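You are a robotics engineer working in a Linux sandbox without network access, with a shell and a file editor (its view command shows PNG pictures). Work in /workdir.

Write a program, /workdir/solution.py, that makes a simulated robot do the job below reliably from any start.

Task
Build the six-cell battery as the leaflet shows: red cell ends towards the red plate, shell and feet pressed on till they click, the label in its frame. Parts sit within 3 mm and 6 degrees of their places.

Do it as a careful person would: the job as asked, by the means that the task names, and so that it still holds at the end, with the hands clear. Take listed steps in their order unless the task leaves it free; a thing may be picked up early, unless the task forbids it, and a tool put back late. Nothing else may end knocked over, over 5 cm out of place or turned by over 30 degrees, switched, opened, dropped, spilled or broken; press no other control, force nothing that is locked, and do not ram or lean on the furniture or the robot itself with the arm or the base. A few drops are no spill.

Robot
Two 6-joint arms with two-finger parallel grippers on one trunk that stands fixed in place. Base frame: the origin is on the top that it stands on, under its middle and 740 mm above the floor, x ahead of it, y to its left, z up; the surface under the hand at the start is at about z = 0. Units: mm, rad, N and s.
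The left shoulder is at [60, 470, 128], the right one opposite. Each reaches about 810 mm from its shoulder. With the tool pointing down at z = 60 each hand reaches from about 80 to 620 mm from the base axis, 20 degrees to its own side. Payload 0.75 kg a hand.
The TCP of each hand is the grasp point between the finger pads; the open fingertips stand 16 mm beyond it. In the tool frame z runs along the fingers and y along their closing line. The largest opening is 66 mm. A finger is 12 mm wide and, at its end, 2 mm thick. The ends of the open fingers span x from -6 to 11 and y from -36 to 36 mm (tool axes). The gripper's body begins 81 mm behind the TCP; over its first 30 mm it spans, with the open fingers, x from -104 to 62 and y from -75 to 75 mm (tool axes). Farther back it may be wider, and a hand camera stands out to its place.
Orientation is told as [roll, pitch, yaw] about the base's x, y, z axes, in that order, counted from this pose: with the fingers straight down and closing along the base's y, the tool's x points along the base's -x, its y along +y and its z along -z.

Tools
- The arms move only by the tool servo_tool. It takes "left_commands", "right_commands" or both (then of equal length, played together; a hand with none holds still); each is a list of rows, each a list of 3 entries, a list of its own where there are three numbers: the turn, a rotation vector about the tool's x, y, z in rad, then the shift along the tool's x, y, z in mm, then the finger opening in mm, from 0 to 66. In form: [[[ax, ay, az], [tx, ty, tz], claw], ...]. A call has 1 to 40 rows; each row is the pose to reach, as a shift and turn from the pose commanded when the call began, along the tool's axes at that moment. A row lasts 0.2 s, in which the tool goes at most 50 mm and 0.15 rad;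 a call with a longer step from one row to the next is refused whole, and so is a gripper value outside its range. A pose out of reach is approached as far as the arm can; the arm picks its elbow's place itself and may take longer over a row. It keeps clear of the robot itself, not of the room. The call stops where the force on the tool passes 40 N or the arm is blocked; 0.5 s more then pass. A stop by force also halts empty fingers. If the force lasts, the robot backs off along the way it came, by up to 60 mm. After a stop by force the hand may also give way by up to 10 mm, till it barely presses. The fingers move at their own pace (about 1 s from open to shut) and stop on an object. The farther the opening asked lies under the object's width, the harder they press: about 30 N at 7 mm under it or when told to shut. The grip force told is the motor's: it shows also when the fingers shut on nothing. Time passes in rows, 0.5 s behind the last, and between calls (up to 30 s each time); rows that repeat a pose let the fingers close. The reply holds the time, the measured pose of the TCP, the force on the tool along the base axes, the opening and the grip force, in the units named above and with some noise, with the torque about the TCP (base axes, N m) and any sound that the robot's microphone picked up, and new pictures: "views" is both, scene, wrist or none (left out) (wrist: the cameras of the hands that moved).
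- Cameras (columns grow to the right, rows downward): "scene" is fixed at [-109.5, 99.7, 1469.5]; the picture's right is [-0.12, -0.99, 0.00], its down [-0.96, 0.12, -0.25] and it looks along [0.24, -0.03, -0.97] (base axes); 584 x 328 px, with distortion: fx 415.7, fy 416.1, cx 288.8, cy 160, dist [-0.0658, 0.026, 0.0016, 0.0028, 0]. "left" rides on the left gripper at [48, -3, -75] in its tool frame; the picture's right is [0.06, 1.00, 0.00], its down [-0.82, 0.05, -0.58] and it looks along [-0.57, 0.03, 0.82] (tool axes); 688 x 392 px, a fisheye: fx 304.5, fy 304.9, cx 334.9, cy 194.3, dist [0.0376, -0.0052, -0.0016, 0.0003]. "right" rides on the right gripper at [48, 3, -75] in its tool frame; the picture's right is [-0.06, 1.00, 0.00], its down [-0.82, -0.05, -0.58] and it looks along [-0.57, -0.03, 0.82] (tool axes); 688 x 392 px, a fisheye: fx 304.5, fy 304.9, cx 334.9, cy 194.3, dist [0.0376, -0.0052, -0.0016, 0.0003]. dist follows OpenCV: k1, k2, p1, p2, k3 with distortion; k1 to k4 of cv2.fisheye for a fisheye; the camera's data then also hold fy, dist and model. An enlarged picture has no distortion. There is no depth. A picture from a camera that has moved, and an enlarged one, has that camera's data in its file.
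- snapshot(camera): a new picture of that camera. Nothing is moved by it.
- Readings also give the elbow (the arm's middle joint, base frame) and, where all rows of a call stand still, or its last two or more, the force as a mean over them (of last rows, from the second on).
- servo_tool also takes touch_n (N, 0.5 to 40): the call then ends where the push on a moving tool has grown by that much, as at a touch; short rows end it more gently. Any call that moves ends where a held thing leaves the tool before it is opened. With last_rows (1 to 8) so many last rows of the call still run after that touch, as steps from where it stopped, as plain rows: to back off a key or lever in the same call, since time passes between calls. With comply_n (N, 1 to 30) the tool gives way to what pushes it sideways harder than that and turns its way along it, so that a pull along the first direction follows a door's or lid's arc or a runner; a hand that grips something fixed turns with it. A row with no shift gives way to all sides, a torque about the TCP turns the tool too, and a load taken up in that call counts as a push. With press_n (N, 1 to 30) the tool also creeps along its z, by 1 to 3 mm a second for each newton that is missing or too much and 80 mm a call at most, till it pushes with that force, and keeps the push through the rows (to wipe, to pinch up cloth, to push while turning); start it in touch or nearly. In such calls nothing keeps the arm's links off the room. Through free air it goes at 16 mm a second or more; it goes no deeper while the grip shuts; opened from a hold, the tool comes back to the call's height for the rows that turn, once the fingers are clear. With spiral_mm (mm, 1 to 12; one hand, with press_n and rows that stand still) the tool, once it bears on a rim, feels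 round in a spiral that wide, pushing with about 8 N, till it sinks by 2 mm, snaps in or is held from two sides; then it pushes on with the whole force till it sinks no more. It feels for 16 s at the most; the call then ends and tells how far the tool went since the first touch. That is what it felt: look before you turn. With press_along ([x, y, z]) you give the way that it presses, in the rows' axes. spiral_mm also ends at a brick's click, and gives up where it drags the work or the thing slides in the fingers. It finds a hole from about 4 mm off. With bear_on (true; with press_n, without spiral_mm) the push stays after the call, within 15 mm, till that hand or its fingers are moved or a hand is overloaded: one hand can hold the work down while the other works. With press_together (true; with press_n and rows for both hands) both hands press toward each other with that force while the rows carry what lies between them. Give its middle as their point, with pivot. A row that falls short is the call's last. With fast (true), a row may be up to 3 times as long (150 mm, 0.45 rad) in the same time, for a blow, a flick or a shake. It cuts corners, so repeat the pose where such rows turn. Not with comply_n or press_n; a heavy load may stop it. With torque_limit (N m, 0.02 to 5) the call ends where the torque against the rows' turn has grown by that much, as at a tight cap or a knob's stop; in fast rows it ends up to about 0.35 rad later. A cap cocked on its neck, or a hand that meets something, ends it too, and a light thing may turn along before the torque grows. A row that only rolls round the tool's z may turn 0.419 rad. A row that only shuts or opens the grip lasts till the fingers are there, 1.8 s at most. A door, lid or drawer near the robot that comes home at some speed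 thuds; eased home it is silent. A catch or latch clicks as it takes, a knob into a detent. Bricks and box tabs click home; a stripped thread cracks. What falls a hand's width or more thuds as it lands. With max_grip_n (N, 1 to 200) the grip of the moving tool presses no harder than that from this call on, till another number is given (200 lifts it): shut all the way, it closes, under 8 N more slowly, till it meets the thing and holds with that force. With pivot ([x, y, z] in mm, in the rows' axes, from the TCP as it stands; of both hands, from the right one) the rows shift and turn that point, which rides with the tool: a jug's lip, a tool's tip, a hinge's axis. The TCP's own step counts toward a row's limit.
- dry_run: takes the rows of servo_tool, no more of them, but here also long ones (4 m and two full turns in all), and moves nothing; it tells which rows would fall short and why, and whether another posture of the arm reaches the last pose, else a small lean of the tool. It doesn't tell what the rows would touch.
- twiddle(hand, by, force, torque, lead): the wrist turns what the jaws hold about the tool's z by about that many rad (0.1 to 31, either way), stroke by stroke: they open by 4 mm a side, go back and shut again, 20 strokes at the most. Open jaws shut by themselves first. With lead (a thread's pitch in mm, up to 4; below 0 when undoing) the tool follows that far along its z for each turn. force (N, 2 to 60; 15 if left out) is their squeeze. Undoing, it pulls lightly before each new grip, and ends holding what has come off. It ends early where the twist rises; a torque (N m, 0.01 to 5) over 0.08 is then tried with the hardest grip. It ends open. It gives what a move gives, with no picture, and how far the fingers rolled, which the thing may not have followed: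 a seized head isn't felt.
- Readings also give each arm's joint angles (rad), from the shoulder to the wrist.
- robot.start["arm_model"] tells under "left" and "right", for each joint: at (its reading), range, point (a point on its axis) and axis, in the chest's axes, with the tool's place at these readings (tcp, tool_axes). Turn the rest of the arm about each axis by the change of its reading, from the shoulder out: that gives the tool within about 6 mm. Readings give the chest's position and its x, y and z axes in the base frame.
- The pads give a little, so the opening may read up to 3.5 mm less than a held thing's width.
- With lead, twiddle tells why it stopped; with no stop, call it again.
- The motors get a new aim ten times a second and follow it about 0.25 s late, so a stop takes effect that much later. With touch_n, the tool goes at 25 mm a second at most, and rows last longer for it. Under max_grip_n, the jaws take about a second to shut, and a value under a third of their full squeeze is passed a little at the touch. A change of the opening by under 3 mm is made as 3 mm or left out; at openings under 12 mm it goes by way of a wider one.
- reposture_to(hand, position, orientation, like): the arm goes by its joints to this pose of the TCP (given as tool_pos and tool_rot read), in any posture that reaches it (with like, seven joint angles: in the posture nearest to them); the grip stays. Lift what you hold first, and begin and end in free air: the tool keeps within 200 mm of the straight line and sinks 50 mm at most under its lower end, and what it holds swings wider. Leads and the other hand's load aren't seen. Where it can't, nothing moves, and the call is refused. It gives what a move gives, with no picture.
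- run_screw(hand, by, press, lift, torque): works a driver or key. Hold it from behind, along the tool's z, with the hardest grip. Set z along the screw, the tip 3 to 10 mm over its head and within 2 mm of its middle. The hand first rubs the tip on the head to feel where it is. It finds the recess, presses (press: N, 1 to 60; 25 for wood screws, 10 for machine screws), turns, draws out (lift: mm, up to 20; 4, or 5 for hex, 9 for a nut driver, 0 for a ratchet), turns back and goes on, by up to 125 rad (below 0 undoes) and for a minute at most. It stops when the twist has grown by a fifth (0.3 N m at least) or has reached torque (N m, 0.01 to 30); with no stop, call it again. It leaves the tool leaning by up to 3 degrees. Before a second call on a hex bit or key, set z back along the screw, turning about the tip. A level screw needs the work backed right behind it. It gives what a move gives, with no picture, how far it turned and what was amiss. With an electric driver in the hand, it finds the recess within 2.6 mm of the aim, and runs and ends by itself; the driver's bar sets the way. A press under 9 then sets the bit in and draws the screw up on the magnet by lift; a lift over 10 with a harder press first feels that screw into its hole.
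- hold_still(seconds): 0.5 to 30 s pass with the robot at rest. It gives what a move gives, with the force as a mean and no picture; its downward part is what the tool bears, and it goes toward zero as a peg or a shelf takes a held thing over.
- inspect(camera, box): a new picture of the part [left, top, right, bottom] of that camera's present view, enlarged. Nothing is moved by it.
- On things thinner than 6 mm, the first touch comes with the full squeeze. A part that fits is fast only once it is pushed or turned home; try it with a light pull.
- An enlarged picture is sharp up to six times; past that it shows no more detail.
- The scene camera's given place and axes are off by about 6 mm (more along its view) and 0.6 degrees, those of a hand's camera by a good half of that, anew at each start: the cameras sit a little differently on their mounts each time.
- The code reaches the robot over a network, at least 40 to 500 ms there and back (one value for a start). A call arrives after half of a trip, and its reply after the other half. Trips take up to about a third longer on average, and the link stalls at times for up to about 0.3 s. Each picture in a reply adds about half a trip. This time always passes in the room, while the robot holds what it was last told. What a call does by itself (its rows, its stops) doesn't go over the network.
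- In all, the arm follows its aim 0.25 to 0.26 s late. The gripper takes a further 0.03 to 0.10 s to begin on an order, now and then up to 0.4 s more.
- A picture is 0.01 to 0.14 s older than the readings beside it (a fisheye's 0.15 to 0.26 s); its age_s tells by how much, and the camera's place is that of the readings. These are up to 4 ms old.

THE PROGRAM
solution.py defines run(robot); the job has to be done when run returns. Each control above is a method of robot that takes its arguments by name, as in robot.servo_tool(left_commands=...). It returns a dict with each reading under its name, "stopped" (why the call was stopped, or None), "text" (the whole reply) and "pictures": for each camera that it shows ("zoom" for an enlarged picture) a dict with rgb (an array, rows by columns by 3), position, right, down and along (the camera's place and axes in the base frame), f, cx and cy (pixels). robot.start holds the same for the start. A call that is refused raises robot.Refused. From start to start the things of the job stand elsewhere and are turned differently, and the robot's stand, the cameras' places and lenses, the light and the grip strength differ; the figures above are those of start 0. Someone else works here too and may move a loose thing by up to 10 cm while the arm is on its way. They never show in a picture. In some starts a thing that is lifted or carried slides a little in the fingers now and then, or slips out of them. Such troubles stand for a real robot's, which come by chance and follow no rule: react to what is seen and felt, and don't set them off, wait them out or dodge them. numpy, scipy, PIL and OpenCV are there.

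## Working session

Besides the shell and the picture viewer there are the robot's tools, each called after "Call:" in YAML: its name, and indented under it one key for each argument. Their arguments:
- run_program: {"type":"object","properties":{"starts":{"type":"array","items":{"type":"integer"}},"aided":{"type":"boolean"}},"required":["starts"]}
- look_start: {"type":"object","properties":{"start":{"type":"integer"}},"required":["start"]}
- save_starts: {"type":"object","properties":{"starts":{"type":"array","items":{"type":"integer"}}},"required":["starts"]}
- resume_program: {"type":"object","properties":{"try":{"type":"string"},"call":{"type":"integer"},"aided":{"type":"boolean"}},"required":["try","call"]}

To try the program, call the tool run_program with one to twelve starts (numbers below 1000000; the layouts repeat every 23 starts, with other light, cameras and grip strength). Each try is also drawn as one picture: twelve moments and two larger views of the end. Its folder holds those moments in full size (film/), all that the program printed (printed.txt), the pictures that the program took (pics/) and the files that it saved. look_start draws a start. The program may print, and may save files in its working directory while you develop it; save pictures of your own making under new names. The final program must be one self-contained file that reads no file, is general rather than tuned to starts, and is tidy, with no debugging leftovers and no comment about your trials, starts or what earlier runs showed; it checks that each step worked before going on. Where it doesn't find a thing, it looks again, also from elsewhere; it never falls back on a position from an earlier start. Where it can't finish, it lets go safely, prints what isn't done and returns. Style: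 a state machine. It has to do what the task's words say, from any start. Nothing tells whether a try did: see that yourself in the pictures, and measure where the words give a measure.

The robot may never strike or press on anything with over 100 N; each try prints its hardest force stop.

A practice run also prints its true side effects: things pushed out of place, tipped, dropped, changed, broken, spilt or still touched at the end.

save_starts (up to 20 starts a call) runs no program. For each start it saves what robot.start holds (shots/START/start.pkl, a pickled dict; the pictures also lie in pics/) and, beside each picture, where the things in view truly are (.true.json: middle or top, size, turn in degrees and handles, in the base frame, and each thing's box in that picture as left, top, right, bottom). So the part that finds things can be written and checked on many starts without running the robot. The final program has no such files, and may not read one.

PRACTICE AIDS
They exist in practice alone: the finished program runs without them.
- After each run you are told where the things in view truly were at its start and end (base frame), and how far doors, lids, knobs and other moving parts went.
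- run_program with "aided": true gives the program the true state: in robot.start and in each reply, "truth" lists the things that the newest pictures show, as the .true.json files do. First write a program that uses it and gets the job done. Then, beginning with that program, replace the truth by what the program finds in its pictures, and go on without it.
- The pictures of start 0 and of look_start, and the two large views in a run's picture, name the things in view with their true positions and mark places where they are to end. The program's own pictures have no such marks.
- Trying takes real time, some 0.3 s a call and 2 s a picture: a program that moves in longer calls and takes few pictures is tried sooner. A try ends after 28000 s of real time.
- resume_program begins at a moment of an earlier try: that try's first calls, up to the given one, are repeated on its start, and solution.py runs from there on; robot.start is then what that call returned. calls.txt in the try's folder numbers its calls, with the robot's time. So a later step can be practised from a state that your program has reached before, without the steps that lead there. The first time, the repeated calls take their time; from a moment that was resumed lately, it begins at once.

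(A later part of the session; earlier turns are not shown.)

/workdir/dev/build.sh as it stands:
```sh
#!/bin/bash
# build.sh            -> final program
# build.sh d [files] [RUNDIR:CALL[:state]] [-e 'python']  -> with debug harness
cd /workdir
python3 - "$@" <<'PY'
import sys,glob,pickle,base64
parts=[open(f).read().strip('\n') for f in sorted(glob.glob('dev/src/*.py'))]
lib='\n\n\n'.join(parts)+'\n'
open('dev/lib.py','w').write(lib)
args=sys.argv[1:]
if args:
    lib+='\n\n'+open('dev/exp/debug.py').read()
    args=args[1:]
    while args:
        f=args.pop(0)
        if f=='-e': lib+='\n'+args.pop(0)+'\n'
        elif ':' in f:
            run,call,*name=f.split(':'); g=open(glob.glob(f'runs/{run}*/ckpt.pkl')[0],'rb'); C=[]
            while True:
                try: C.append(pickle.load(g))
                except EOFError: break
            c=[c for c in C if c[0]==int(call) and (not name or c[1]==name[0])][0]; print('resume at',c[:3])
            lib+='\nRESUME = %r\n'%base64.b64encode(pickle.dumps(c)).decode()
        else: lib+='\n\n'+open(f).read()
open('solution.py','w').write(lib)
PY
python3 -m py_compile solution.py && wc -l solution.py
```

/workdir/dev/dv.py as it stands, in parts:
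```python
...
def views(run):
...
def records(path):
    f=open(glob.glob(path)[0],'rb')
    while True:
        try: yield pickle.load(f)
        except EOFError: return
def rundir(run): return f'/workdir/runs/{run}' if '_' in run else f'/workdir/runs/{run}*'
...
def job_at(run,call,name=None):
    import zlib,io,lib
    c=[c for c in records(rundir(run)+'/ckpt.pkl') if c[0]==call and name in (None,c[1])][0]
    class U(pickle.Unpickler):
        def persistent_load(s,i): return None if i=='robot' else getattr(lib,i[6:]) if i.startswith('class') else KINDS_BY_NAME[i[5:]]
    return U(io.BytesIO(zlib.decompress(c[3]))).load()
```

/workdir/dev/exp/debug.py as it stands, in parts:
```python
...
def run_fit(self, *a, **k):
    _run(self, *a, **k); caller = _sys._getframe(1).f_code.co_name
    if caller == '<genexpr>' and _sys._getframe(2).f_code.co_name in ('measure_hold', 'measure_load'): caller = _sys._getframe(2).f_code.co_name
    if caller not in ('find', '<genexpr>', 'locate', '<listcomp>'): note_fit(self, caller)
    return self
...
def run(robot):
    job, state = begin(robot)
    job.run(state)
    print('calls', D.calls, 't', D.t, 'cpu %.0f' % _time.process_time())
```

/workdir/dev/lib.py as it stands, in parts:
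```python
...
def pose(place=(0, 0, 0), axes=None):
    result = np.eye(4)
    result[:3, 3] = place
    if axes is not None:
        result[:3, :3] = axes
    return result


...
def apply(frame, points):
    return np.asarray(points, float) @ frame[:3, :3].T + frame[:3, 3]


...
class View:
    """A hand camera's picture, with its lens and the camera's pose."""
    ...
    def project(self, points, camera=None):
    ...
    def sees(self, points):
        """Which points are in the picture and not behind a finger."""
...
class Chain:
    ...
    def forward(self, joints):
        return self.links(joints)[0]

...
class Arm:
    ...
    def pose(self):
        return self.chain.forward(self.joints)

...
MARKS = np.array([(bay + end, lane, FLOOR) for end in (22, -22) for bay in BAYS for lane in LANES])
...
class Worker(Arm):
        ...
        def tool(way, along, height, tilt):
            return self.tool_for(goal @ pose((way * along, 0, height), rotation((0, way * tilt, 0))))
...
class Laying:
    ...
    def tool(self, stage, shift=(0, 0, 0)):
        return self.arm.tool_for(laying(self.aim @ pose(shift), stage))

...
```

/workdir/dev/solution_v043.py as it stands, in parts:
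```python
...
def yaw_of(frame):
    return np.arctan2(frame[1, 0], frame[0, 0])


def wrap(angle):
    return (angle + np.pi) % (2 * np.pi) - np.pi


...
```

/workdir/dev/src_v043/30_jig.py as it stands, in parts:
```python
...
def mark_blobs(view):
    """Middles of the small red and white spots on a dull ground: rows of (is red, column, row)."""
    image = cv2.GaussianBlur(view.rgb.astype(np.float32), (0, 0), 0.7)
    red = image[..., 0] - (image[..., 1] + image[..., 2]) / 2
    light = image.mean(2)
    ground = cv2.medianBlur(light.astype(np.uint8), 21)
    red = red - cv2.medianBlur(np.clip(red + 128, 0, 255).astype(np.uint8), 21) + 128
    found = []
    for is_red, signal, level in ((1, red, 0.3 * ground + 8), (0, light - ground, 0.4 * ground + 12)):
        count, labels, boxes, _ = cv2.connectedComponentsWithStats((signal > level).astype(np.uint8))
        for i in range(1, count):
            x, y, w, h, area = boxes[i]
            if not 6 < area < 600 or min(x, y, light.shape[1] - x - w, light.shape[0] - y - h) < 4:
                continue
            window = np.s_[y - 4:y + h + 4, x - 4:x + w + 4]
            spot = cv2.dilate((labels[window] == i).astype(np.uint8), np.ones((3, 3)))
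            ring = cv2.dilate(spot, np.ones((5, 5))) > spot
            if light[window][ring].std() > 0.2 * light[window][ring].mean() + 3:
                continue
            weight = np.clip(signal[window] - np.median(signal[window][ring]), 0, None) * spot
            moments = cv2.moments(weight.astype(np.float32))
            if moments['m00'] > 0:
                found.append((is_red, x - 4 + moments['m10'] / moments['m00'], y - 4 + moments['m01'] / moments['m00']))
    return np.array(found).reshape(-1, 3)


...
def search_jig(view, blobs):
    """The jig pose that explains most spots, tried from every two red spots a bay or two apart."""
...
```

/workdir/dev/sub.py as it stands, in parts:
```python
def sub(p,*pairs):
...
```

View /workdir/pics/m.png

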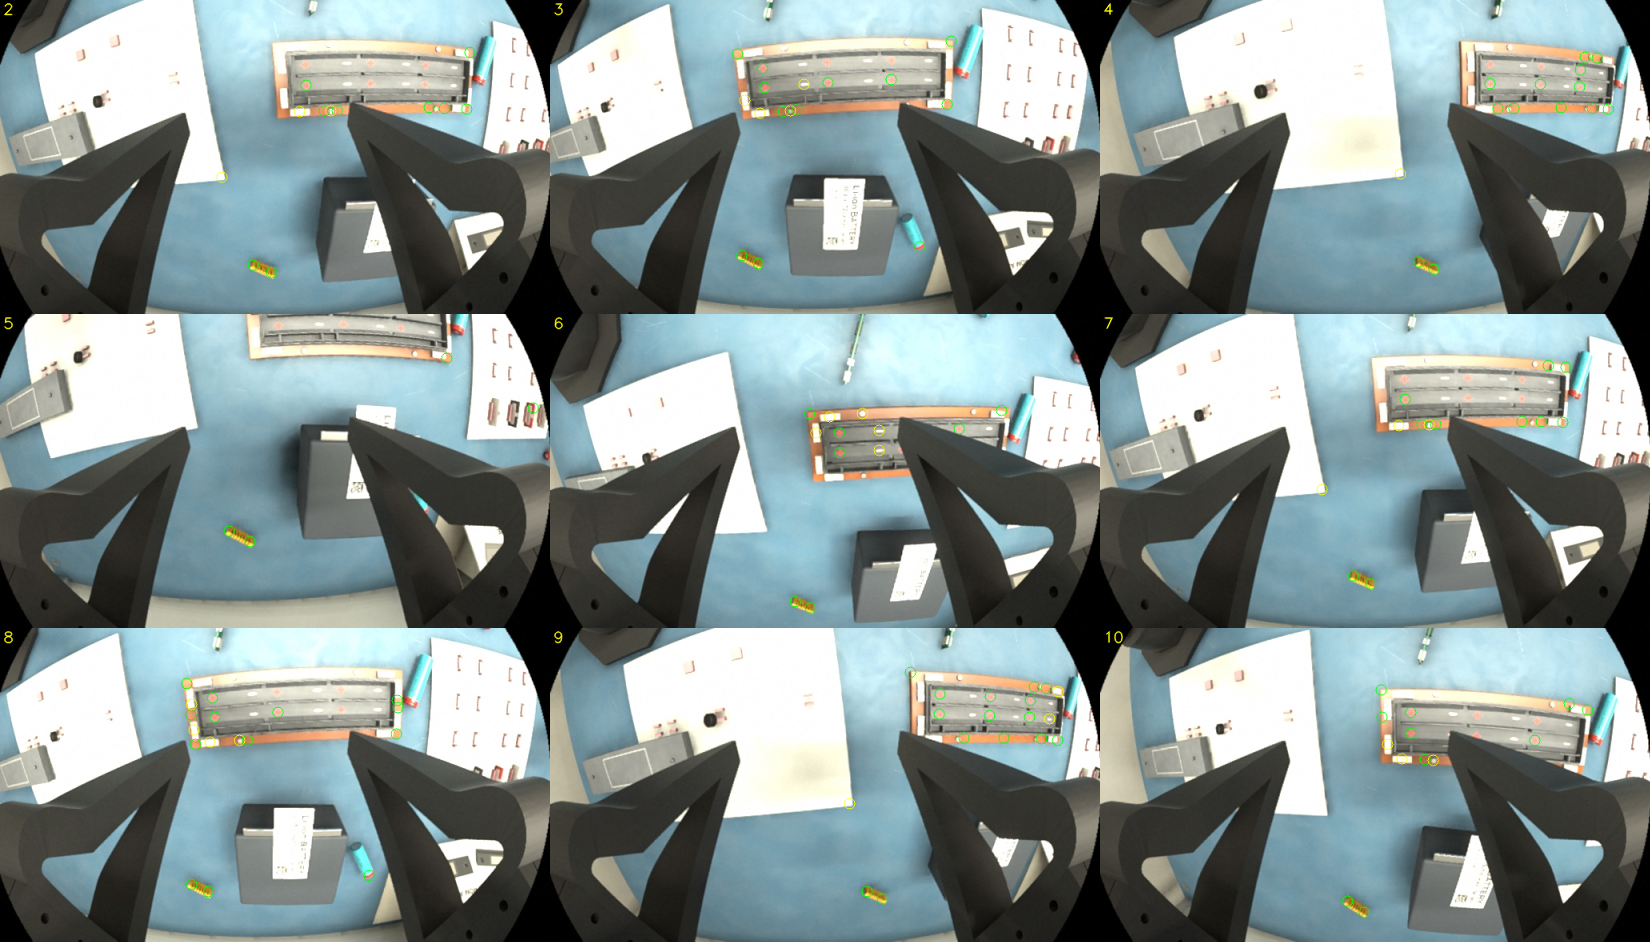

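```bash
cd /workdir/dev; cat > t100.py <<'E'
from dv import *
import os
rows=[]
for run in sorted(glob.glob('/workdir/runs/04[024]_*')+glob.glob('/workdir/runs/03[6-9]_*')):
    run=os.path.basename(run)
    try:
        call=[c[0] for c in records(rundir(run)+'/ckpt.pkl') if c[1]=='survey'][0]; J=job_at(run,call,'survey')
    except Exception as e: continue
    R=[]
    for d in records(rundir(run)+'/views.pkl'):
        if d['tag']=='survey': break
        if d['tag']!='find_jig' or d['fisheye'] is None or d['id']<2: continue
        v=View.__new__(View); v.maps={}; v.__dict__.update(d); v.rgb=cv2.imdecode(d['rgb'],1)
        a=J.arms[v.side=='right']; v.tool=a.chain.forward(v.joints); v.pose=v.tool@a.mount
        im=cv2.GaussianBlur(v.rgb.astype(np.float32),(0,0),0.7); red=im[...,0]-(im[...,1]+im[...,2])/2; light=im.mean(2)
        g=cv2.medianBlur(light.astype(np.uint8),21); red=red-cv2.medianBlur(np.clip(red+128,0,255).astype(np.uint8),21)+128
        P=apply(J.calibration.jig,MARKS)
        for k,(u,s) in enumerate(zip(v.project(P).round().astype(int),v.sees(P))):
            if s:
                w=np.s_[u[1]-2:u[1]+3,u[0]-2:u[0]+3]; R.append((k<6,g[u[1],u[0]],(red if k<6 else light-g)[w].max(),np.linalg.norm(P[k]-v.pose[:3,3])))
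    R=np.array(R,float); rows.append(R)
    r,w=R[R[:,0]==1],R[R[:,0]==0]
    print(run,'ground',np.percentile(R[:,1],[10,50,90]).round(),'red',np.percentile(r[:,2],[15,50]).round(),'white',np.percentile(w[:,2],[15,50]).round(),'pass %.2f %.2f'%((r[:,2]>0.3*r[:,1]+8).mean(),(w[:,2]>0.4*w[:,1]+12).mean()))
R=np.vstack(rows)
for lo in range(20,220,20):
    m=(R[:,1]>=lo)&(R[:,1]<lo+20)
    if m.sum()>10: print(lo,m.sum(),'red',np.percentile(R[m&(R[:,0]==1),2],[15,50,85]).round(),'lvl',0.3*(lo+10)+8,'white',np.percentile(R[m&(R[:,0]==0),2],[15,50,85]).round(),'lvl',0.4*(lo+10)+12)
E
python3 t100.py
```

```text
037_start47 ground [ 88. 114. 139.] red [106. 118.] white [ 90. 103.] pass 1.00 1.00
044_start102 ground [ 79. 108. 132.] red [109. 120.] white [100. 112.] pass 1.00 1.00
044_start112 ground [ 71.  93. 112.] red [ 93. 105.] white [ 89. 102.] pass 1.00 1.00
044_start113 ground [ 89. 115. 141.] red [109. 122.] white [ 98. 108.] pass 1.00 1.00
044_start114 ground [ 77. 106. 134.] red [ 94. 111.] white [87. 96.] pass 1.00 1.00
044_start115 ground [ 85. 116. 142.] red [ 97. 108.] white [86. 99.] pass 1.00 1.00
044_start116 ground [ 77.  99. 115.] red [ 98. 109.] white [ 95. 103.] pass 1.00 1.00
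044_start117 ground [ 81. 112. 153.] red [ 96. 113.] white [ 78. 103.] pass 1.00 0.95
044_start125 ground [ 80. 109. 131.] red [105. 115.] white [ 92. 105.] pass 1.00 1.00
044_start127 ground [ 88. 158. 203.] red [ 66. 104.] white [57. 89.] pass 0.84 0.60
044_start129 ground [ 86. 114. 140.] red [107. 123.] white [ 97. 114.] pass 1.00 1.00
044_start132 ground [ 69.  95. 119.] red [ 92. 103.] white [79. 93.] pass 1.00 1.00
044_start133 ground [ 80. 108. 132.] red [103. 116.] white [ 91. 103.] pass 1.00 1.00
40 37 red [74. 81. 87.] lvl 23.0 white [61. 72. 80.] lvl 32.0
60 217 red [ 93. 104. 110.] lvl 29.0 white [ 88.  99. 109.] lvl 40.0
80 596 red [100. 113. 123.] lvl 35.0 white [ 99. 110. 122.] lvl 48.0
100 798 red [102. 117. 134.] lvl 41.0 white [ 91. 105. 122.] lvl 56.0
120 514 red [103. 116. 132.] lvl 47.0 white [ 88. 101. 115.] lvl 64.0
140 164 red [100. 116. 124.] lvl 53.0 white [ 84.  95. 104.] lvl 72.0
160 52 red [ 90.  95. 102.] lvl 59.0 white [77. 85. 89.] lvl 80.0
180 52 red [69. 75. 82.] lvl 65.0 white [59. 64. 69.] lvl 88.0
200 35 red [56. 62. 65.] lvl 71.0 white [45. 50. 52.] lvl 96.0
```

```bash
cd /workdir/dev; python3 - <<'E'
from sub import sub
sub('30_jig.py',("""    found = []
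    for is_red, signal, level in""","""    found, headroom = [], np.maximum(0.45 * (255 - ground), 18)
    for is_red, signal, level in"""),
("connectedComponentsWithStats((signal > level).astype","connectedComponentsWithStats((signal > np.minimum(level, headroom)).astype"))
E
cd ..; dev/build.sh; cd dev; cat > t101.py <<'E'
from dv import *
import os,time,importlib.util
sp=importlib.util.spec_from_file_location('old','/workdir/dev/solution_v043.py'); old=importlib.util.module_from_spec(sp); sp.loader.exec_module(old)
Y0={**{k:-100 for k in (0,1,5,6,9,14,18,19,21,22)},**{k:-50 for k in (3,4,8)},**{k:0 for k in (2,7,10,12,15,17)},**{k:100 for k in (11,13,16,20)}}
for run in sorted(glob.glob('/workdir/runs/04[024]_*')+glob.glob('/workdir/runs/03[6-9]_*')):
    run=os.path.basename(run); y0=Y0[int(run.split('start')[1])%23]; res={0:[],1:[]}; n=0; T=0
    if not os.path.exists(rundir(run)+'/views.pkl'): continue
    for d in records(rundir(run)+'/views.pkl'):
        if d['tag']=='survey': break
        if d['tag']!='find_jig' or d['fisheye'] is None or d['id']<2: continue
        v=View.__new__(View); v.maps={}; v.__dict__.update(d); v.rgb=cv2.imdecode(d['rgb'],1); v.pose=v.read; n+=1
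        for k,m in enumerate((old.mark_blobs,mark_blobs)):
            t=time.time(); b=m(v); f=search_jig(v,b) if len(b) else None; T=max(T,time.time()-t)
            res[k].append('.' if f is None else 'X' if np.hypot(f[0][0,3]-275,f[0][1,3]-y0)>45 or abs(wrap(yaw_of(f[0])+np.pi/2))>0.3 else '%x'%len(f[1]))
    print(run,''.join(res[0]),''.join(res[1]),'%.1f'%T,flush=True)
E
OMP_NUM_THREADS=1 python3 t101.py
```

```text
2322 solution.py
036_start37 cccaccc9Xcc8ccaX cccaccc9Xcc8ccaX 0.1
036_start38 a.bcacc9Xb8acccc9X cabcccc9Xc8acccc9X 0.1
036_start39 cc7ccaXcaaccccaX cc7ccaXcaaccccaX 0.1
036_start41 cbcccccaXbc8ccaX cbcccccaXbc8ccaX 0.1
036_start42 cbcacccaXcc8ccaX cbcacccaXcc8ccaX 0.1
036_start43 cc9ccbXcbcccccaX cc9ccbXcbcccccaX 0.1
037_start40 cccbccc9XcbcbcccaX cccbccc9XcbcbcccaX 0.1
037_start44 cccbcccbXbc.ccaX cccbcccbXbc.ccaX 0.1
037_start45 cabccccaXcc8ccaX cabccccaXcc8ccaX 0.1
037_start47 cbcbccbaXcc9ccaX cbcbcccaXcc9ccaX 0.1
037_start50 XXXXXXXX9caXXcXcaX XXXXXXXX9caXXcXcaX 0.1
037_start62 bc.ccaXcccbcccaX cc.ccaXcccbcccaX 0.1
038_start40 cccbccc9XcbcaccbaX cccbccc9XcbcaccbaX 0.1
038_start44 cccbcccbXbc.ccaX cccbcccbXbc.ccaX 0.1
038_start45 cabccccaXcc8ccaX cabccccaXcc8ccaX 0.1
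038_start47 cbcbcccaXcc9ccaX cbcbcccaXcc9ccaX 0.1
038_start63 cabbaccaXcbcccccaX cbbbbccaXcbcccccaX 0.1
038_start67 cccbcccaXbc7ccaX cccbcccaXbc7ccaX 0.1
038_start68 cacbcccaXcc8ccaX cacbcccaXcc8ccaX 0.0
038_start70 cbbccccaXbc9ccaX cbbccccaXcc9ccaX 0.1
039_start70   0.0
040_start74 cbcbcccaXcc8ccbX cbcbcccaXcc8ccbX 0.1
040_start78 cbbccccaXccbcc9X cbbccccaXccbcc9X 0.1
040_start83 cccbcccaXcc7ccaX cccbcccaXcc7ccaX 0.1
040_start87 cabbcccaXcc8ccaX cabbcccaXcc8ccaX 0.1
040_start88 cbccccc9Xcc9ccaX cbccccc9Xcc9ccaX 0.1
040_start90 cabccccaXcc8ccaX cabccccaXcc8ccaX 0.1
040_start91 cabbcccaXcc8ccaX cabbcccaXcc8ccaX 0.1
040_start93 cccbcccbXccaccaX cccbcccbXccaccaX 0.1
042_start102 ccbcccaXc8acccc9X ccbcccaXc8acccc9X 0.0
042_start106 caaccccaXcc8ccaX caaccccaXcc8ccaX 0.1
044_start102 ccbcccaXc8bcccc9X ccbcccaXc8bcccc9X 0.1
044_start112 cb9ccaXcabccccaX cb9ccaXcabccccaX 0.1
044_start113 cbcacccaXcc8ccaX cbcacccaXcc8ccaX 0.1
044_start114 cbcacccaXcc.ccaX cbcacccaXcc.ccaX 0.1
044_start115 caacccc9X.bc8ccaX caacccc9X.cc8ccaX 0.1
044_start116 cbcccccaXcc8ccaX cbcccccaXcc8ccaX 0.1
044_start117 .acbbccaXccbcccaX cccbcccaXccbcccaX 0.1
044_start125 cbbbcccaXcbcbcccaX cbbbcccaXcbcbcccaX 0.1
044_start127 .......7.b9.c88.cabbcccaX ccc7.cccabbccc9XcabbcccaX 0.1
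044_start129 cbcbcccaXcc7ccaX cbcbcccaXcc7ccaX 0.1
044_start132 cccacccbXcbcbcccaX cccacccbXcbcbcccaX 0.0
044_start133 cccbcccaXcc8ccaX cccbcccaXcc8ccaX 0.1
```

```bash
cd /workdir/dev; (OMP_NUM_THREADS=1 timeout 250 python3 t71.py 33 36 > /tmp/a.txt 2>&1 &  OMP_NUM_THREADS=1 timeout 250 python3 t82.py 56 58 0.05 > /tmp/b.txt 2>&1; wait); cat /tmp/a.txt /tmp/b.txt; awk 'length>130{print FILENAME": "FNR}' src/*.py; cd ..; dev/build.sh; cp solution.py dev/solution_v045.py; rm -rf dev/src_v045; cp -r dev/src dev/src_v045; sed -i "s/if caller not in ('find', '<genexpr>', 'locate', '<listcomp>')/if caller not in ('find', '<genexpr>', 'locate', '<listcomp>', 'find_leaning', 'note_all')/; s/'cpu %.0f' % _time.process_time())$/'cpu %.0f' % _time.process_time(), 'MB', __import__('resource').getrusage(0).ru_maxrss \/\/ 1024)/" dev/exp/debug.py; tail -1 dev/exp/debug.py; dev/build.sh d
```

```text
33 OK {'relay': 1}  34s
34 OK {'relay': 1}  29s
35 OK {'relay': 1}  28s
56 OK 5 {'relay': 2}  51s
57 OK 4 {'relay': 5}  46s
2322 solution.py
    print('calls', D.calls, 't', D.t, 'cpu %.0f' % _time.process_time(), 'MB', __import__('resource').getrusage(0).ru_maxrss // 1024)
2437 solution.py
```

Call:
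run_program:
  starts: [102,127,129,132,133,112,113,114]
  aided: true

```text
start 102: the program ran to its end; ended at 2098 s after 1011 calls; force stops 0; side effects: none; picture: runs/045_start102/film.png
truly, at the start (base frame, mm): round cell middle [101.0, 325.0, 9.0], turned -30.0 degrees; round cell middle [234.0, 300.0, 15.0], turned 22.0 degrees; round cell middle [65.0, 77.0, 9.0], turned 26.0 degrees; round cell middle [383.0, 483.0, 9.0], turned 107.0 degrees; round cell middle [368.0, 403.0, 15.0], turned -13.0 degrees; round cell middle [404.0, 113.0, 9.0], turned -85.0 degrees; black contact plate middle [377.0, 265.0, 15.0], turned -90.0 degrees; white contact plate middle [377.0, 365.0, 15.0], turned -90.0 degrees; white contact plate middle [377.0, 215.0, 15.0], turned -90.0 degrees; red contact plate middle [377.0, 315.0, 15.0], turned -90.0 degrees; green protection board middle [452.0, -127.0, 9.0], turned 43.0 degrees; yellow connector middle [415.0, -455.0, 15.0], turned 106.0 degrees; rating label middle [363.0, 0.0, 75.0], turned -88.0 degrees; upper shell middle [479.0, -316.0, 16.0], turned -38.0 degrees; rubber foot middle [191.0, -133.0, 4.0], turned -73.0 degrees; rubber foot middle [350.0, -391.0, 14.0], turned -107.0 degrees
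truly, at the end (base frame, mm): round cell middle [281.0, 0.0, 19.0], turned -90.0 degrees; round cell middle [281.0, -70.0, 19.0], turned -90.0 degrees; rating label middle [274.0, 1.0, 32.0], turned -180.0 degrees; upper shell middle [275.0, 0.0, 26.0], turned -90.0 degrees; rubber foot middle [275.0, 90.0, 36.0], turned -72.0 degrees; rubber foot middle [275.0, -90.0, 36.0], turned -135.0 degrees; parts board middle [305.0, 290.0, 7.0], turned -90.0 degrees; parts board middle [361.0, -332.0, 6.0], turned -90.0 degrees; leaflet middle [584.0, 300.0, 133.0], turned -90.0 degrees
The battery is built
calls 1011 t 2097.8 cpu 128 MB 310

start 127: the program ran to its end; ended at 2384 s after 1083 calls; force stops 0; side effects: none; picture: runs/045_start127/film.png
truly, at the start (base frame, mm): round cell middle [101.0, 104.0, 9.0], turned 129.0 degrees; round cell middle [246.0, 147.0, 9.0], turned -23.0 degrees; round cell middle [130.0, 284.0, 9.0], turned -37.0 degrees; round cell middle [498.0, 93.0, 9.0], turned 26.0 degrees; round cell middle [280.0, 487.0, 9.0], turned 27.0 degrees; round cell middle [449.0, 456.0, 9.0], turned -82.0 degrees; black contact plate middle [377.0, 265.0, 15.0], turned -90.0 degrees; white contact plate middle [377.0, 365.0, 15.0], turned -90.0 degrees; white contact plate middle [377.0, 215.0, 15.0], turned -90.0 degrees; red contact plate middle [377.0, 315.0, 15.0], turned -90.0 degrees; green protection board middle [150.0, -65.0, 9.0], turned -18.0 degrees; yellow connector middle [541.0, -162.0, 9.0], turned 53.0 degrees; rating label middle [410.0, -16.0, 75.0], turned -94.0 degrees; upper shell middle [312.0, -493.0, 15.0], turned 93.0 degrees; rubber foot middle [269.0, -350.0, 13.0], turned 106.0 degrees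; rubber foot middle [39.0, -276.0, 4.0], turned -11.0 degrees
truly, at the end (base frame, mm): round cell middle [260.0, -71.0, 19.0], turned -90.0 degrees; round cell middle [281.0, 1.0, 19.0], turned -90.0 degrees; green protection board middle [296.0, 30.0, 19.0], turned -90.0 degrees; rating label middle [275.0, 0.0, 32.0], turned 0.0 degrees; upper shell middle [275.0, 0.0, 26.0], turned -90.0 degrees; rubber foot middle [275.0, -90.0, 36.0], turned 77.0 degrees; rubber foot middle [275.0, 90.0, 36.0], turned 108.0 degrees; parts board middle [280.0, -336.0, 6.0], turned -87.0 degrees; parts board middle [305.0, 290.0, 7.0], turned -90.0 degrees; leaflet middle [587.0, 357.0, 133.0], turned -90.0 degrees
Trouble: the black plate does not go into its seat
The battery is built
calls 1083 t 2383.8 cpu 126 MB 329

start 129: the program ran to its end; ended at 2026 s after 989 calls; force stops 0; side effects: none; picture: runs/045_start129/film.png
truly, at the start (base frame, mm): round cell middle [62.0, 99.0, 9.0], turned 128.0 degrees; round cell middle [360.0, 21.0, 12.0], turned -71.0 degrees; round cell middle [466.0, 56.0, 9.0], turned 116.0 degrees; round cell middle [401.0, 343.0, 9.0], turned -40.0 degrees; round cell middle [281.0, 66.0, 15.0], turned -151.0 degrees; round cell middle [147.0, -82.0, 9.0], turned 105.0 degrees; black contact plate middle [391.0, 143.0, 15.0], turned -92.0 degrees; white contact plate middle [395.0, 242.0, 15.0], turned -92.0 degrees; white contact plate middle [390.0, 93.0, 15.0], turned -92.0 degrees; red contact plate middle [393.0, 192.0, 15.0], turned -92.0 degrees; green protection board middle [338.0, -591.0, 9.0], turned 150.0 degrees; yellow connector middle [291.0, -309.0, 15.0], turned 113.0 degrees; rating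 label middle [429.0, -93.0, 75.0], turned -107.0 degrees; upper shell middle [449.0, -290.0, 15.0], turned 37.0 degrees; rubber foot middle [137.0, -169.0, 4.0], turned 92.0 degrees; rubber foot middle [199.0, -175.0, 4.0], turned -24.0 degrees
truly, at the end (base frame, mm): round cell middle [259.0, -101.0, 19.0], turned -90.0 degrees; round cell middle [259.0, -31.0, 19.0], turned -90.0 degrees; round cell middle [281.0, -101.0, 19.0], turned -90.0 degrees; round cell middle [281.0, -172.0, 19.0], turned -90.0 degrees; rating label middle [275.0, -99.0, 32.0], turned 0.0 degrees; upper shell middle [275.0, -100.0, 26.0], turned 90.0 degrees; rubber foot middle [275.0, -10.0, 36.0], turned 111.0 degrees; rubber foot middle [275.0, -190.0, 36.0], turned 12.0 degrees; parts board middle [311.0, -379.0, 6.0], turned -97.0 degrees; parts board middle [320.0, 170.0, 7.0], turned -92.0 degrees; lower shell middle [275.0, -100.0, 15.0], turned -90.0 degrees; leaflet middle [584.0, 200.0, 133.0], turned -90.0 degrees; label feeder middle [466.0, -104.0, 38.0], turned -107.0 degrees
The battery is built
calls 989 t 2026.0 cpu 132 MB 320

start 132: the program ran to its end; ended at 2070 s after 1008 calls; force stops 0; side effects: none; picture: runs/045_start132/film.png
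truly, at the start (base frame, mm): round cell middle [186.0, -93.0, 9.0], turned 71.0 degrees; round cell middle [366.0, 410.0, 15.0], turned 163.0 degrees; round cell middle [373.0, 70.0, 9.0], turned -115.0 degrees; round cell middle [443.0, 285.0, 9.0], turned -63.0 degrees; round cell middle [104.0, 159.0, 9.0], turned -125.0 degrees; round cell middle [226.0, 416.0, 15.0], turned 1.0 degrees; black contact plate middle [369.0, 276.0, 15.0], turned -90.0 degrees; white contact plate middle [370.0, 376.0, 15.0], turned -90.0 degrees; white contact plate middle [369.0, 226.0, 15.0], turned -90.0 degrees; red contact plate middle [370.0, 326.0, 15.0], turned -90.0 degrees; green protection board middle [515.0, -177.0, 9.0], turned 5.0 degrees; yellow connector middle [541.0, -106.0, 9.0], turned 19.0 degrees; rating label middle [364.0, -59.0, 75.0], turned -79.0 degrees; upper shell middle [404.0, -358.0, 15.0], turned 93.0 degrees; rubber foot middle [253.0, -219.0, 10.0], turned -73.0 degrees; rubber foot middle [84.0, -254.0, 4.0], turned 72.0 degrees
truly, at the end (base frame, mm): round cell middle [282.0, -70.0, 19.0], turned -90.0 degrees; round cell middle [260.0, -70.0, 19.0], turned -90.0 degrees; round cell middle [282.0, 0.0, 19.0], turned -91.0 degrees; rating label middle [275.0, 0.0, 32.0], turned 0.0 degrees; upper shell middle [275.0, 0.0, 26.0], turned 90.0 degrees; rubber foot middle [275.0, -90.0, 36.0], turned -82.0 degrees; rubber foot middle [275.0, 90.0, 36.0], turned 63.0 degrees; parts board middle [305.0, -305.0, 6.0], turned -90.0 degrees; parts board middle [298.0, 301.0, 7.0], turned -90.0 degrees; leaflet middle [583.0, 328.0, 133.0], turned -90.0 degrees; label feeder middle [401.0, -52.0, 38.0], turned -79.0 degrees
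The battery is built
calls 1008 t 2069.4 cpu 131 MB 298

start 133: the program ran to its end; ended at 1908 s after 995 calls; force stops 0; side effects: none; picture: runs/045_start133/film.png
truly, at the start (base frame, mm): round cell middle [210.0, 199.0, 15.0], turned 2.0 degrees; round cell middle [81.0, -61.0, 9.0], turned 79.0 degrees; round cell middle [306.0, 55.0, 13.0], turned -134.0 degrees; round cell middle [170.0, -123.0, 9.0], turned -43.0 degrees; round cell middle [94.0, 200.0, 9.0], turned 133.0 degrees; round cell middle [184.0, 386.0, 9.0], turned -131.0 degrees; black contact plate middle [377.0, 165.0, 15.0], turned -90.0 degrees; white contact plate middle [377.0, 265.0, 15.0], turned -90.0 degrees; white contact plate middle [377.0, 115.0, 15.0], turned -90.0 degrees; red contact plate middle [377.0, 215.0, 15.0], turned -90.0 degrees; green protection board middle [308.0, -545.0, 13.0], turned 133.0 degrees; yellow connector middle [115.0, -291.0, 9.0], turned 88.0 degrees; rating label middle [363.0, -86.0, 75.0], turned -88.0 degrees; upper shell middle [456.0, -360.0, 16.0], turned -81.0 degrees; rubber foot middle [331.0, -324.0, 10.0], turned -111.0 degrees; rubber foot middle [329.0, -261.0, 10.0], turned 89.0 degrees
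truly, at the end (base frame, mm): round cell middle [281.0, -28.0, 19.0], turned -90.0 degrees; round cell middle [259.0, -170.0, 19.0], turned -90.0 degrees; round cell middle [281.0, -99.0, 19.0], turned -90.0 degrees; round cell middle [282.0, -170.0, 19.0], turned -90.0 degrees; white contact plate middle [271.0, -135.0, 19.0], turned 90.0 degrees; green protection board middle [297.0, -69.0, 19.0], turned -90.0 degrees; rating label middle [276.0, -100.0, 32.0], turned 0.0 degrees; upper shell middle [275.0, -100.0, 26.0], turned 90.0 degrees; rubber foot middle [275.0, -190.0, 36.0], turned -101.0 degrees; rubber foot middle [275.0, -10.0, 36.0], turned 109.0 degrees; parts board middle [383.0, -394.0, 6.0], turned -97.0 degrees; parts board middle [305.0, 190.0, 7.0], turned -90.0 degrees; leaflet middle [534.0, 212.0, 133.0], turned -91.0 degrees; lower shell middle [275.0, -100.0, 15.0], turned -90.0 degrees; label feeder middle [401.0, -84.0, 38.0], turned -88.0 degrees
The battery is built
calls 995 t 1908.1 cpu 120 MB 319

start 112: the program ran to its end; ended at 1970 s after 939 calls; force stops 1, the hardest at 40 N; side effects: none; picture: runs/045_start112/film.png
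truly, at the start (base frame, mm): round cell middle [193.0, 138.0, 9.0], turned -69.0 degrees; round cell middle [91.0, 200.0, 9.0], turned -46.0 degrees; round cell middle [317.0, 586.0, 12.0], turned 99.0 degrees; round cell middle [336.0, 250.0, 9.0], turned -61.0 degrees; round cell middle [221.0, 449.0, 15.0], turned 29.0 degrees; round cell middle [115.0, 74.0, 9.0], turned 89.0 degrees; black contact plate middle [382.0, 401.0, 15.0], turned -98.0 degrees; white contact plate middle [395.0, 500.0, 15.0], turned -98.0 degrees; white contact plate middle [375.0, 352.0, 15.0], turned -98.0 degrees; red contact plate middle [388.0, 451.0, 15.0], turned -98.0 degrees; green protection board middle [515.0, -115.0, 9.0], turned 27.0 degrees; yellow connector middle [149.0, -35.0, 12.0], turned -15.0 degrees; rating label middle [433.0, 64.0, 75.0], turned -94.0 degrees; upper shell middle [313.0, -248.0, 16.0], turned -103.0 degrees; rubber foot middle [143.0, -261.0, 10.0], turned -66.0 degrees; rubber foot middle [157.0, -177.0, 10.0], turned 67.0 degrees
truly, at the end (base frame, mm): round cell middle [259.0, 31.0, 19.0], turned -90.0 degrees; round cell middle [281.0, 100.0, 19.0], turned -90.0 degrees; round cell middle [259.0, 101.0, 19.0], turned -90.0 degrees; round cell middle [281.0, 30.0, 19.0], turned -90.0 degrees; yellow connector middle [297.0, 31.0, 19.0], turned -90.0 degrees; rating label middle [275.0, 101.0, 32.0], turned -180.0 degrees; upper shell middle [274.0, 100.0, 26.0], turned 90.0 degrees; rubber foot middle [275.0, 10.0, 36.0], turned -68.0 degrees; rubber foot middle [274.0, 190.0, 36.0], turned 138.0 degrees; parts board middle [314.0, 436.0, 7.0], turned -98.0 degrees; parts board middle [242.0, -196.0, 6.0], turned -106.0 degrees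; leaflet middle [574.0, 373.0, 133.0], turned -93.0 degrees; lower shell middle [274.0, 100.0, 15.0], turned -90.0 degrees; label feeder middle [471.0, 62.0, 38.0], turned -94.0 degrees
Trouble: stopped in row 1 (left hand): the force on the tool passed its limit at 40 N (the readings are from after the stop); the commanded pose is now the measured one
The battery is built
calls 939 t 1969.8 cpu 122 MB 306

start 113: the program ran to its end; ended at 2071 s after 1003 calls; force stops 0; side effects: none; picture: runs/045_start113/film.png
truly, at the start (base frame, mm): round cell middle [106.0, 154.0, 9.0], turned -6.0 degrees; round cell middle [402.0, 369.0, 9.0], turned 145.0 degrees; round cell middle [87.0, -59.0, 9.0], turned 21.0 degrees; round cell middle [474.0, 199.0, 9.0], turned 81.0 degrees; round cell middle [284.0, 221.0, 15.0], turned 24.0 degrees; round cell middle [151.0, 257.0, 9.0], turned 119.0 degrees; black contact plate middle [390.0, 137.0, 15.0], turned -91.0 degrees; white contact plate middle [391.0, 237.0, 15.0], turned -91.0 degrees; white contact plate middle [389.0, 87.0, 15.0], turned -91.0 degrees; red contact plate middle [391.0, 187.0, 15.0], turned -91.0 degrees; green protection board middle [575.0, -209.0, 9.0], turned -167.0 degrees; yellow connector middle [50.0, -271.0, 9.0], turned -94.0 degrees; rating label middle [391.0, -90.0, 75.0], turned -96.0 degrees; upper shell middle [393.0, -308.0, 16.0], turned 78.0 degrees; rubber foot middle [125.0, -278.0, 4.0], turned 25.0 degrees; rubber foot middle [267.0, -449.0, 10.0], turned 20.0 degrees
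truly, at the end (base frame, mm): round cell middle [282.0, -171.0, 19.0], turned -90.0 degrees; round cell middle [259.0, -171.0, 19.0], turned -90.0 degrees; round cell middle [259.0, -29.0, 19.0], turned -90.0 degrees; yellow connector middle [297.0, -170.0, 19.0], turned -90.0 degrees; rating label middle [275.0, -100.0, 32.0], turned 0.0 degrees; upper shell middle [275.0, -100.0, 26.0], turned 90.0 degrees; rubber foot middle [275.0, -10.0, 36.0], turned 4.0 degrees; rubber foot middle [275.0, -190.0, 36.0], turned 105.0 degrees; parts board middle [305.0, -405.0, 6.0], turned -90.0 degrees; parts board middle [318.0, 163.0, 7.0], turned -91.0 degrees; lower shell middle [275.0, -100.0, 15.0], turned -90.0 degrees; label feeder middle [429.0, -95.0, 38.0], turned -96.0 degrees; leaflet middle [584.0, 200.0, 133.0], turned -90.0 degrees
Trouble: stopped in row 8 (right hand): the held thing left the tool; the commanded pose is now the measured one
The battery is built
calls 1003 t 2070.9 cpu 132 MB 318

start 114: the program ran to its end; ended at 1827 s after 835 calls; force stops 0; side effects: none; picture: runs/045_start114/film.png
truly, at the start (base frame, mm): round cell middle [143.0, 13.0, 9.0], turned 65.0 degrees; round cell middle [157.0, -69.0, 9.0], turned 152.0 degrees; round cell middle [461.0, 309.0, 9.0], turned -88.0 degrees; round cell middle [248.0, 361.0, 12.0], turned 42.0 degrees; round cell middle [415.0, -3.0, 9.0], turned -56.0 degrees; round cell middle [55.0, 102.0, 9.0], turned -9.0 degrees; black contact plate middle [384.0, 199.0, 15.0], turned -88.0 degrees; white contact plate middle [381.0, 299.0, 15.0], turned -88.0 degrees; white contact plate middle [385.0, 149.0, 15.0], turned -88.0 degrees; red contact plate middle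 [382.0, 249.0, 15.0], turned -88.0 degrees; green protection board middle [146.0, -179.0, 9.0], turned -170.0 degrees; yellow connector middle [328.0, -301.0, 15.0], turned -97.0 degrees; rating label middle [418.0, -111.0, 75.0], turned -90.0 degrees; upper shell middle [548.0, -361.0, 14.0], turned -138.0 degrees; rubber foot middle [128.0, -320.0, 4.0], turned -65.0 degrees; rubber foot middle [339.0, -148.0, 4.0], turned -57.0 degrees
truly, at the end (base frame, mm): round cell middle [282.0, -100.0, 19.0], turned -90.0 degrees; round cell middle [283.0, -172.0, 19.0], turned -90.0 degrees; round cell middle [259.0, -29.0, 19.0], turned -90.0 degrees; round cell middle [282.0, -30.0, 19.0], turned -90.0 degrees; round cell middle [259.0, -172.0, 19.0], turned -90.0 degrees; round cell middle [259.0, -101.0, 19.0], turned -90.0 degrees; black contact plate middle [271.0, 5.0, 19.0], turned -90.0 degrees; white contact plate middle [271.0, -65.0, 19.0], turned -90.0 degrees; white contact plate middle [271.0, -135.0, 19.0], turned 91.0 degrees; red contact plate middle [271.0, -206.0, 19.0], turned 90.0 degrees; green protection board middle [297.0, -70.0, 19.0], turned -90.0 degrees; yellow connector middle [297.0, -171.0, 19.0], turned -89.0 degrees; rating label middle [418.0, -111.0, 75.0], turned -90.0 degrees; upper shell middle [548.0, -361.0, 14.0], turned -138.0 degrees; rubber foot middle [128.0, -320.0, 4.0], turned -65.0 degrees; rubber foot middle [339.0, -148.0, 4.0], turned -57.0 degrees
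Trouble: the upper shell is out of reach
Trouble: the upper shell is out of reach
Trouble: the upper shell is out of reach
Trouble: the upper shell is out of reach
Trouble: the upper shell is out of reach
Trouble: the upper shell is out of reach
Trouble: the upper shell is out of reach
Trouble: the upper shell is out of reach
Trouble: the upper shell is out of reach
Not done: the upper shell of step 5
Not done: the foot of step 6
Not done: the foot of step 6
Not done: the label of step 7
calls 835 t 1827.2 cpu 349 MB 314
```

```bash
cd /workdir; awk '/fetch upper shell/{f=1} f' runs/045_start114/log.txt | cut -c1-220 | head -14; grep -m3 "jig\|parts" runs/045_start114/log.txt | cut -c1-400; echo; grep -B22 -A6 "force on the tool" runs/045_start112/log.txt | cut -c1-200 | head -40; echo; awk '/fetch black/{f=1} /fetch white/{f=0} f' runs/045_start127/log.txt | grep -v "grip\|settle" | cut -c1-200 | head -50
```

```text
#691 t1303 cpu121 fetch upper shell [0. 0.5]
  !! Trouble('the upper shell is out of reach') <- fetch plan
#691 t1303 cpu122 recover upper shell [0. 0.5]
#691 t1303 cpu122 search upper shell [0. 0.5]
    parts label 1.28 (415 -108), foot 0.81 (670 76), foot 1.17 (125 -316), foot 1.17 (334 -146), white plate 0.66 (461 130), upper shell 0.87 (691 380), upper shell 0.93 (648 360) | leaflet True
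#706 t1359 cpu149 fetch upper shell [0. 0.5]
  !! Trouble('the upper shell is out of reach') <- fetch plan
#706 t1359 cpu149 recover upper shell [0. 0.5]
#706 t1359 cpu150 search upper shell [0. 0.5]
    parts label 1.28 (415 -108), foot 0.81 (670 76), foot 1.17 (125 -316), foot 1.17 (334 -146), white plate 0.66 (461 130), upper shell 0.87 (691 380) | leaflet True
#709 t1378 cpu155 fetch upper shell [0. 0.5]
  !! Trouble('the upper shell is out of reach') <- fetch plan
#709 t1378 cpu156 recover upper shell [0. 0.5]
#709 t1378 cpu156 search upper shell [0. 0.5]
#0 t0 cpu0 find_jig 
    jig [271.2 -97.8 0. ] -90.05 views [6, 9] fingers [2, 2] med 0.16 rms 0.26
    parts label 1.28 (415 -108), black plate 0.92 (382 205) T, red plate 0.81 (381 259) T, board 0.75 (141 -175) T, connector 0.91 (325 -297), cell 0.96 (49 102), cell 1.04 (244 362), cell 1.15 (410 0), cell 0.98 (458 310), cell 1.04 (139 13), cell 0.93 (154 -66), foot 0.81 (670 76), foot 0.87 (369 195), foot 1.17 (125 -316), foot 1.17 (334 -146) | leaflet True

    grip r 0 -> 57.4
#631 t1315 cpu84 insert upper shell [0. 0.5]
    fit measure_load v[110] 0.89 (0.74 0.31) moved [-0.1 0.1 -0.2 0.1 -0.2 0.1]
    fit measure_load v[110] 0.89 (0.74 0.31) moved [-0.1 0.1 -0.2 0.1 -0.2 0.1]
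    settle r [-0.4 0.5 1. 0.1 0. -0. ] #637
    descend [0.5 0.4 -0. ] F [1.7 3.1 1.6] #641
    grip r 63.4 -> 63.4
#643 t1342 cpu86 check upper shell [0. 0.5]
    fit check v[111, 112] 0.96 (0.69 0.54) moved [-0.3 0.4 0.4 -0.4 -0.1 -0.1] each ['0.94', '0.98'] vs truth [3.8 -0.3 -3.1] tilt 0
#648 t1346 cpu86 click upper shell [0. 0.5]
    grip l 0 -> 0.0
    settle l [-0.2 -0.6 0.4 -0.1 -0.1 0.2] #652
      #660 servo_tool: heard: snap
    descend [0.6 -1.1 0.5] F [-0.2 1.2 9. ] #660
#661 t1377 cpu87 fetch foot [-90. 0.5]
    plan left 7.8 at [159.8 -175.7 6.7] hold [0. 0. -0.4] lean 0.42 roll 0.00 
    fit locate v[113] 1.14 (0.69 0.93) moved [1.8 -0.1 2.8 0.1 -0.3 0. ] vs truth [3.6 -0. -0.2] tilt 0
    plan left 7.0 at [160.6 -177. 9.8] hold [0. 0. -0.4] lean 0.42 roll 0.00 
    fit fetch v[113, 114] 1.03 (0.56 0.95) moved [0.6 0. 1.2 -0.2 0.6 0. ] each ['1.00', '1.08'] vs truth [3.3 0.5 1. ] tilt 0
    grip l 25.0 -> 25.5
    settle l [-0.2 -0.1 1.9 -0.4 0.1 0.1] #669
    settle l [0.1 0.3 0.3 0. 0. -0.1] #671
      #672 servo_tool: stops so far: 1, the hardest at 40 N | stopped in row 1 (left hand): the force on the tool passed its limit at 40 N (the readings are from after the stop); the commanded pose is
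  !! Trouble('stopped in row 1 (left hand): the force on the tool passed its limit at 40 N (the readings are from after the stop); the commanded pose is now the measured one') <- fetch take grip play
#672 t1399 cpu89 recover foot [-90. 0.5]
    grip l 21.6 -> 21.6
#675 t1404 cpu89 fetch foot [-90. 0.5]
    plan right 9.1 at [160.3 -176.5 11. ] hold [0. 0. -2.] lean 0.00 roll 0.00 relay
    fit locate v[115] 1.01 (0.56 0.92) moved [-1.3 1. 3.2 0.4 1.1 -0.5] vs truth [3.6 1.4 0.2] tilt 0
    plan right 9.2 at [161.6 -176.6 10.2] hold [0. 0. -2.] lean 0.00 roll 0.00 relay

#107 t255 cpu29 fetch black plate [-105. -4.]
    plan left 1.3 at [366.6 267.3 11.6] hold [8. 0. 2.5] lean 0.00 roll 0.00 
    fit locate v[48] 1.20 (0.70 1.00) moved [0.1 0.8 2.8 -0.1 -1.5 0.8] vs truth [-10.6 1.4 -0.6] tilt 0
    plan left 0.1 at [366.4 266.4 14.4] hold [0. 0. 2.5] lean 0.00 roll 0.00 
    fit fetch v[48, 49] 1.11 (0.62 1.00) moved [0.4 0.6 1.9 0.1 -1. 0.6] each ['1.12', '1.13'] vs truth [-11. 0.8 1.3] tilt 0
#121 t291 cpu30 insert black plate [-105. -4.]
    fit measure_load v[50] 1.09 (0.65 0.88) moved [-0.2 0.1 0.4 0. 1.9 0.1]
    fit measure_load v[50] 1.10 (0.66 0.89) moved [-1. 0. 1.6 0. 3.2 0.1]
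    descend [1.3 -0.6 5.6] F [-3.7 5.7 13.3] #132
    fit measure_load v[51] 1.01 (0.63 0.77) moved [-0.6 -0.1 1.1 0.1 -0.2 0.1]
    fit measure_load v[51] 1.01 (0.62 0.77) moved [-0.7 -0.1 1.6 0.1 -0.6 0.1]
    descend [-0. -0.3 2.9] F [-4.8 7.1 13.5] #148
    fit measure_load v[52] 0.93 (0.56 0.74) moved [-0.5 0.1 0.7 0. -2. 0. ]
    fit measure_load v[52] 0.92 (0.56 0.73) moved [-0.8 -0. 2.4 0. -4.3 0. ]
    descend [-0.2 -1.1 3.6] F [-4. 5.7 12.4] #160
    fit measure_load v[53] 0.92 (0.55 0.75) moved [-0.2 -0. 0.8 0. -0.5 0. ]
    fit measure_load v[53] 0.97 (0.58 0.87) moved [-2.7 -0.2 5.9 0. -11.7 -0.1]
    descend [0.5 -0.4 13.4] F [-0.7 4. 17.5] #174
    fit measure_load v[54] 0.86 (0.65 0.44) moved [-0.1 -0.1 0.6 0. -0.5 -0. ]
    fit measure_load v[54] 0.86 (0.64 0.44) moved [-0.1 -0.1 0.6 0. -0.4 -0. ]
    descend [-1.1 -0.8 10.5] F [-3.8 4.4 16.6] #192
    fit measure_load v[55] 0.67 (0.42 0.51) moved [0.5 -0. 0.7 0. 1.9 0.2]
    fit measure_load v[55] 0.73 (0.55 0.44) moved [3.6 0.2 -5.5 0. -7.6 0.3]
    descend [0.6 -0.2 3.4] F [-2.1 4.4 18.3] #206
  !! Trouble('the black plate does not go into its seat') <- insert slot_in
#207 t445 cpu33 recover black plate [-105. -4.]
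#208 t448 cpu33 relay black plate [-105. -4.]
    fit measure_load v[56] 0.98 (0.70 0.63) moved [1. 0. -2.2 -0.1 -4.6 0.2]
    fit measure_load v[56] 1.00 (0.70 0.63) moved [1.2 0.1 -2.6 -0.1 -5.7 0.2]
    descend [-0. 0.5 0.6] F [0. 3. -0.3] #215
#217 t478 cpu38 search black plate [-105. -4.]
    parts label 1.28 (400 -14), black plate 1.20 (154 30), black plate 0.66 (365 365), red plate 0.90 (366 318), board 0.70 (140 -64) T, connector 0.92 (530 -162), cell 0.94 (89 101), cell 0.95 (118 2
#224 t502 cpu46 fetch black plate [-105. -4.]
    plan left 0.2 at [154.9 30.5 8.8] hold [0. 0. 2.5] lean 0.00 roll 0.00 
    fit locate v[59] 1.09 (0.69 0.81) moved [0.3 0.7 -2. 1.7 -0.5 -0.2] vs truth [-8.8 -1.1 -2.2] tilt 0
    plan left 0.2 at [155.2 29.9 6.8] hold [0. 0. 2.5] lean 0.00 roll 0.00 
    fit fetch v[59, 60] 1.06 (0.65 0.84) moved [-0.2 -0.3 1. -0.1 0.9 0.4] each ['1.05', '1.08'] vs truth [-8.9 -0.8 -1.2] tilt 0
#237 t538 cpu47 insert black plate [-105. -4.]
    fit measure_load v[61] 1.05 (0.62 0.87) moved [0.2 0.2 0.1 0. 0.7 0. ]
    fit measure_load v[61] 1.06 (0.62 0.87) moved [-0.3 0.1 0.8 0. 1.4 0.1]
    descend [0.4 -0.1 -1. ] F [-0.4 -0.2 3.2] #248
#250 t566 cpu48 check black plate [-105. -4.]
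    fit check v[62, 63] 0.85 (0.59 0.52) moved [0.2 0.2 0.6 1.8 0.2 0.1] each ['0.76', '0.94'] vs truth [-10.3 0.4 0.6] tilt 0
#255 t574 cpu48 press black plate [-105. -4.]
    descend [-0.1 0.6 -0. ] F [-0.8 1.4 -0.5] #260
#261 t589 cpu49 search white plate [-35. -4.]
    parts label 1.28 (400 -14), red plate 0.90 (366 318), board 0.70 (140 -64) T, connector 0.92 (530 -162), cell 0.94 (89 101), cell 0.95 (118 283), cell 1.05 (235 146), cell 1.07 (486 93), cell 0.96
```

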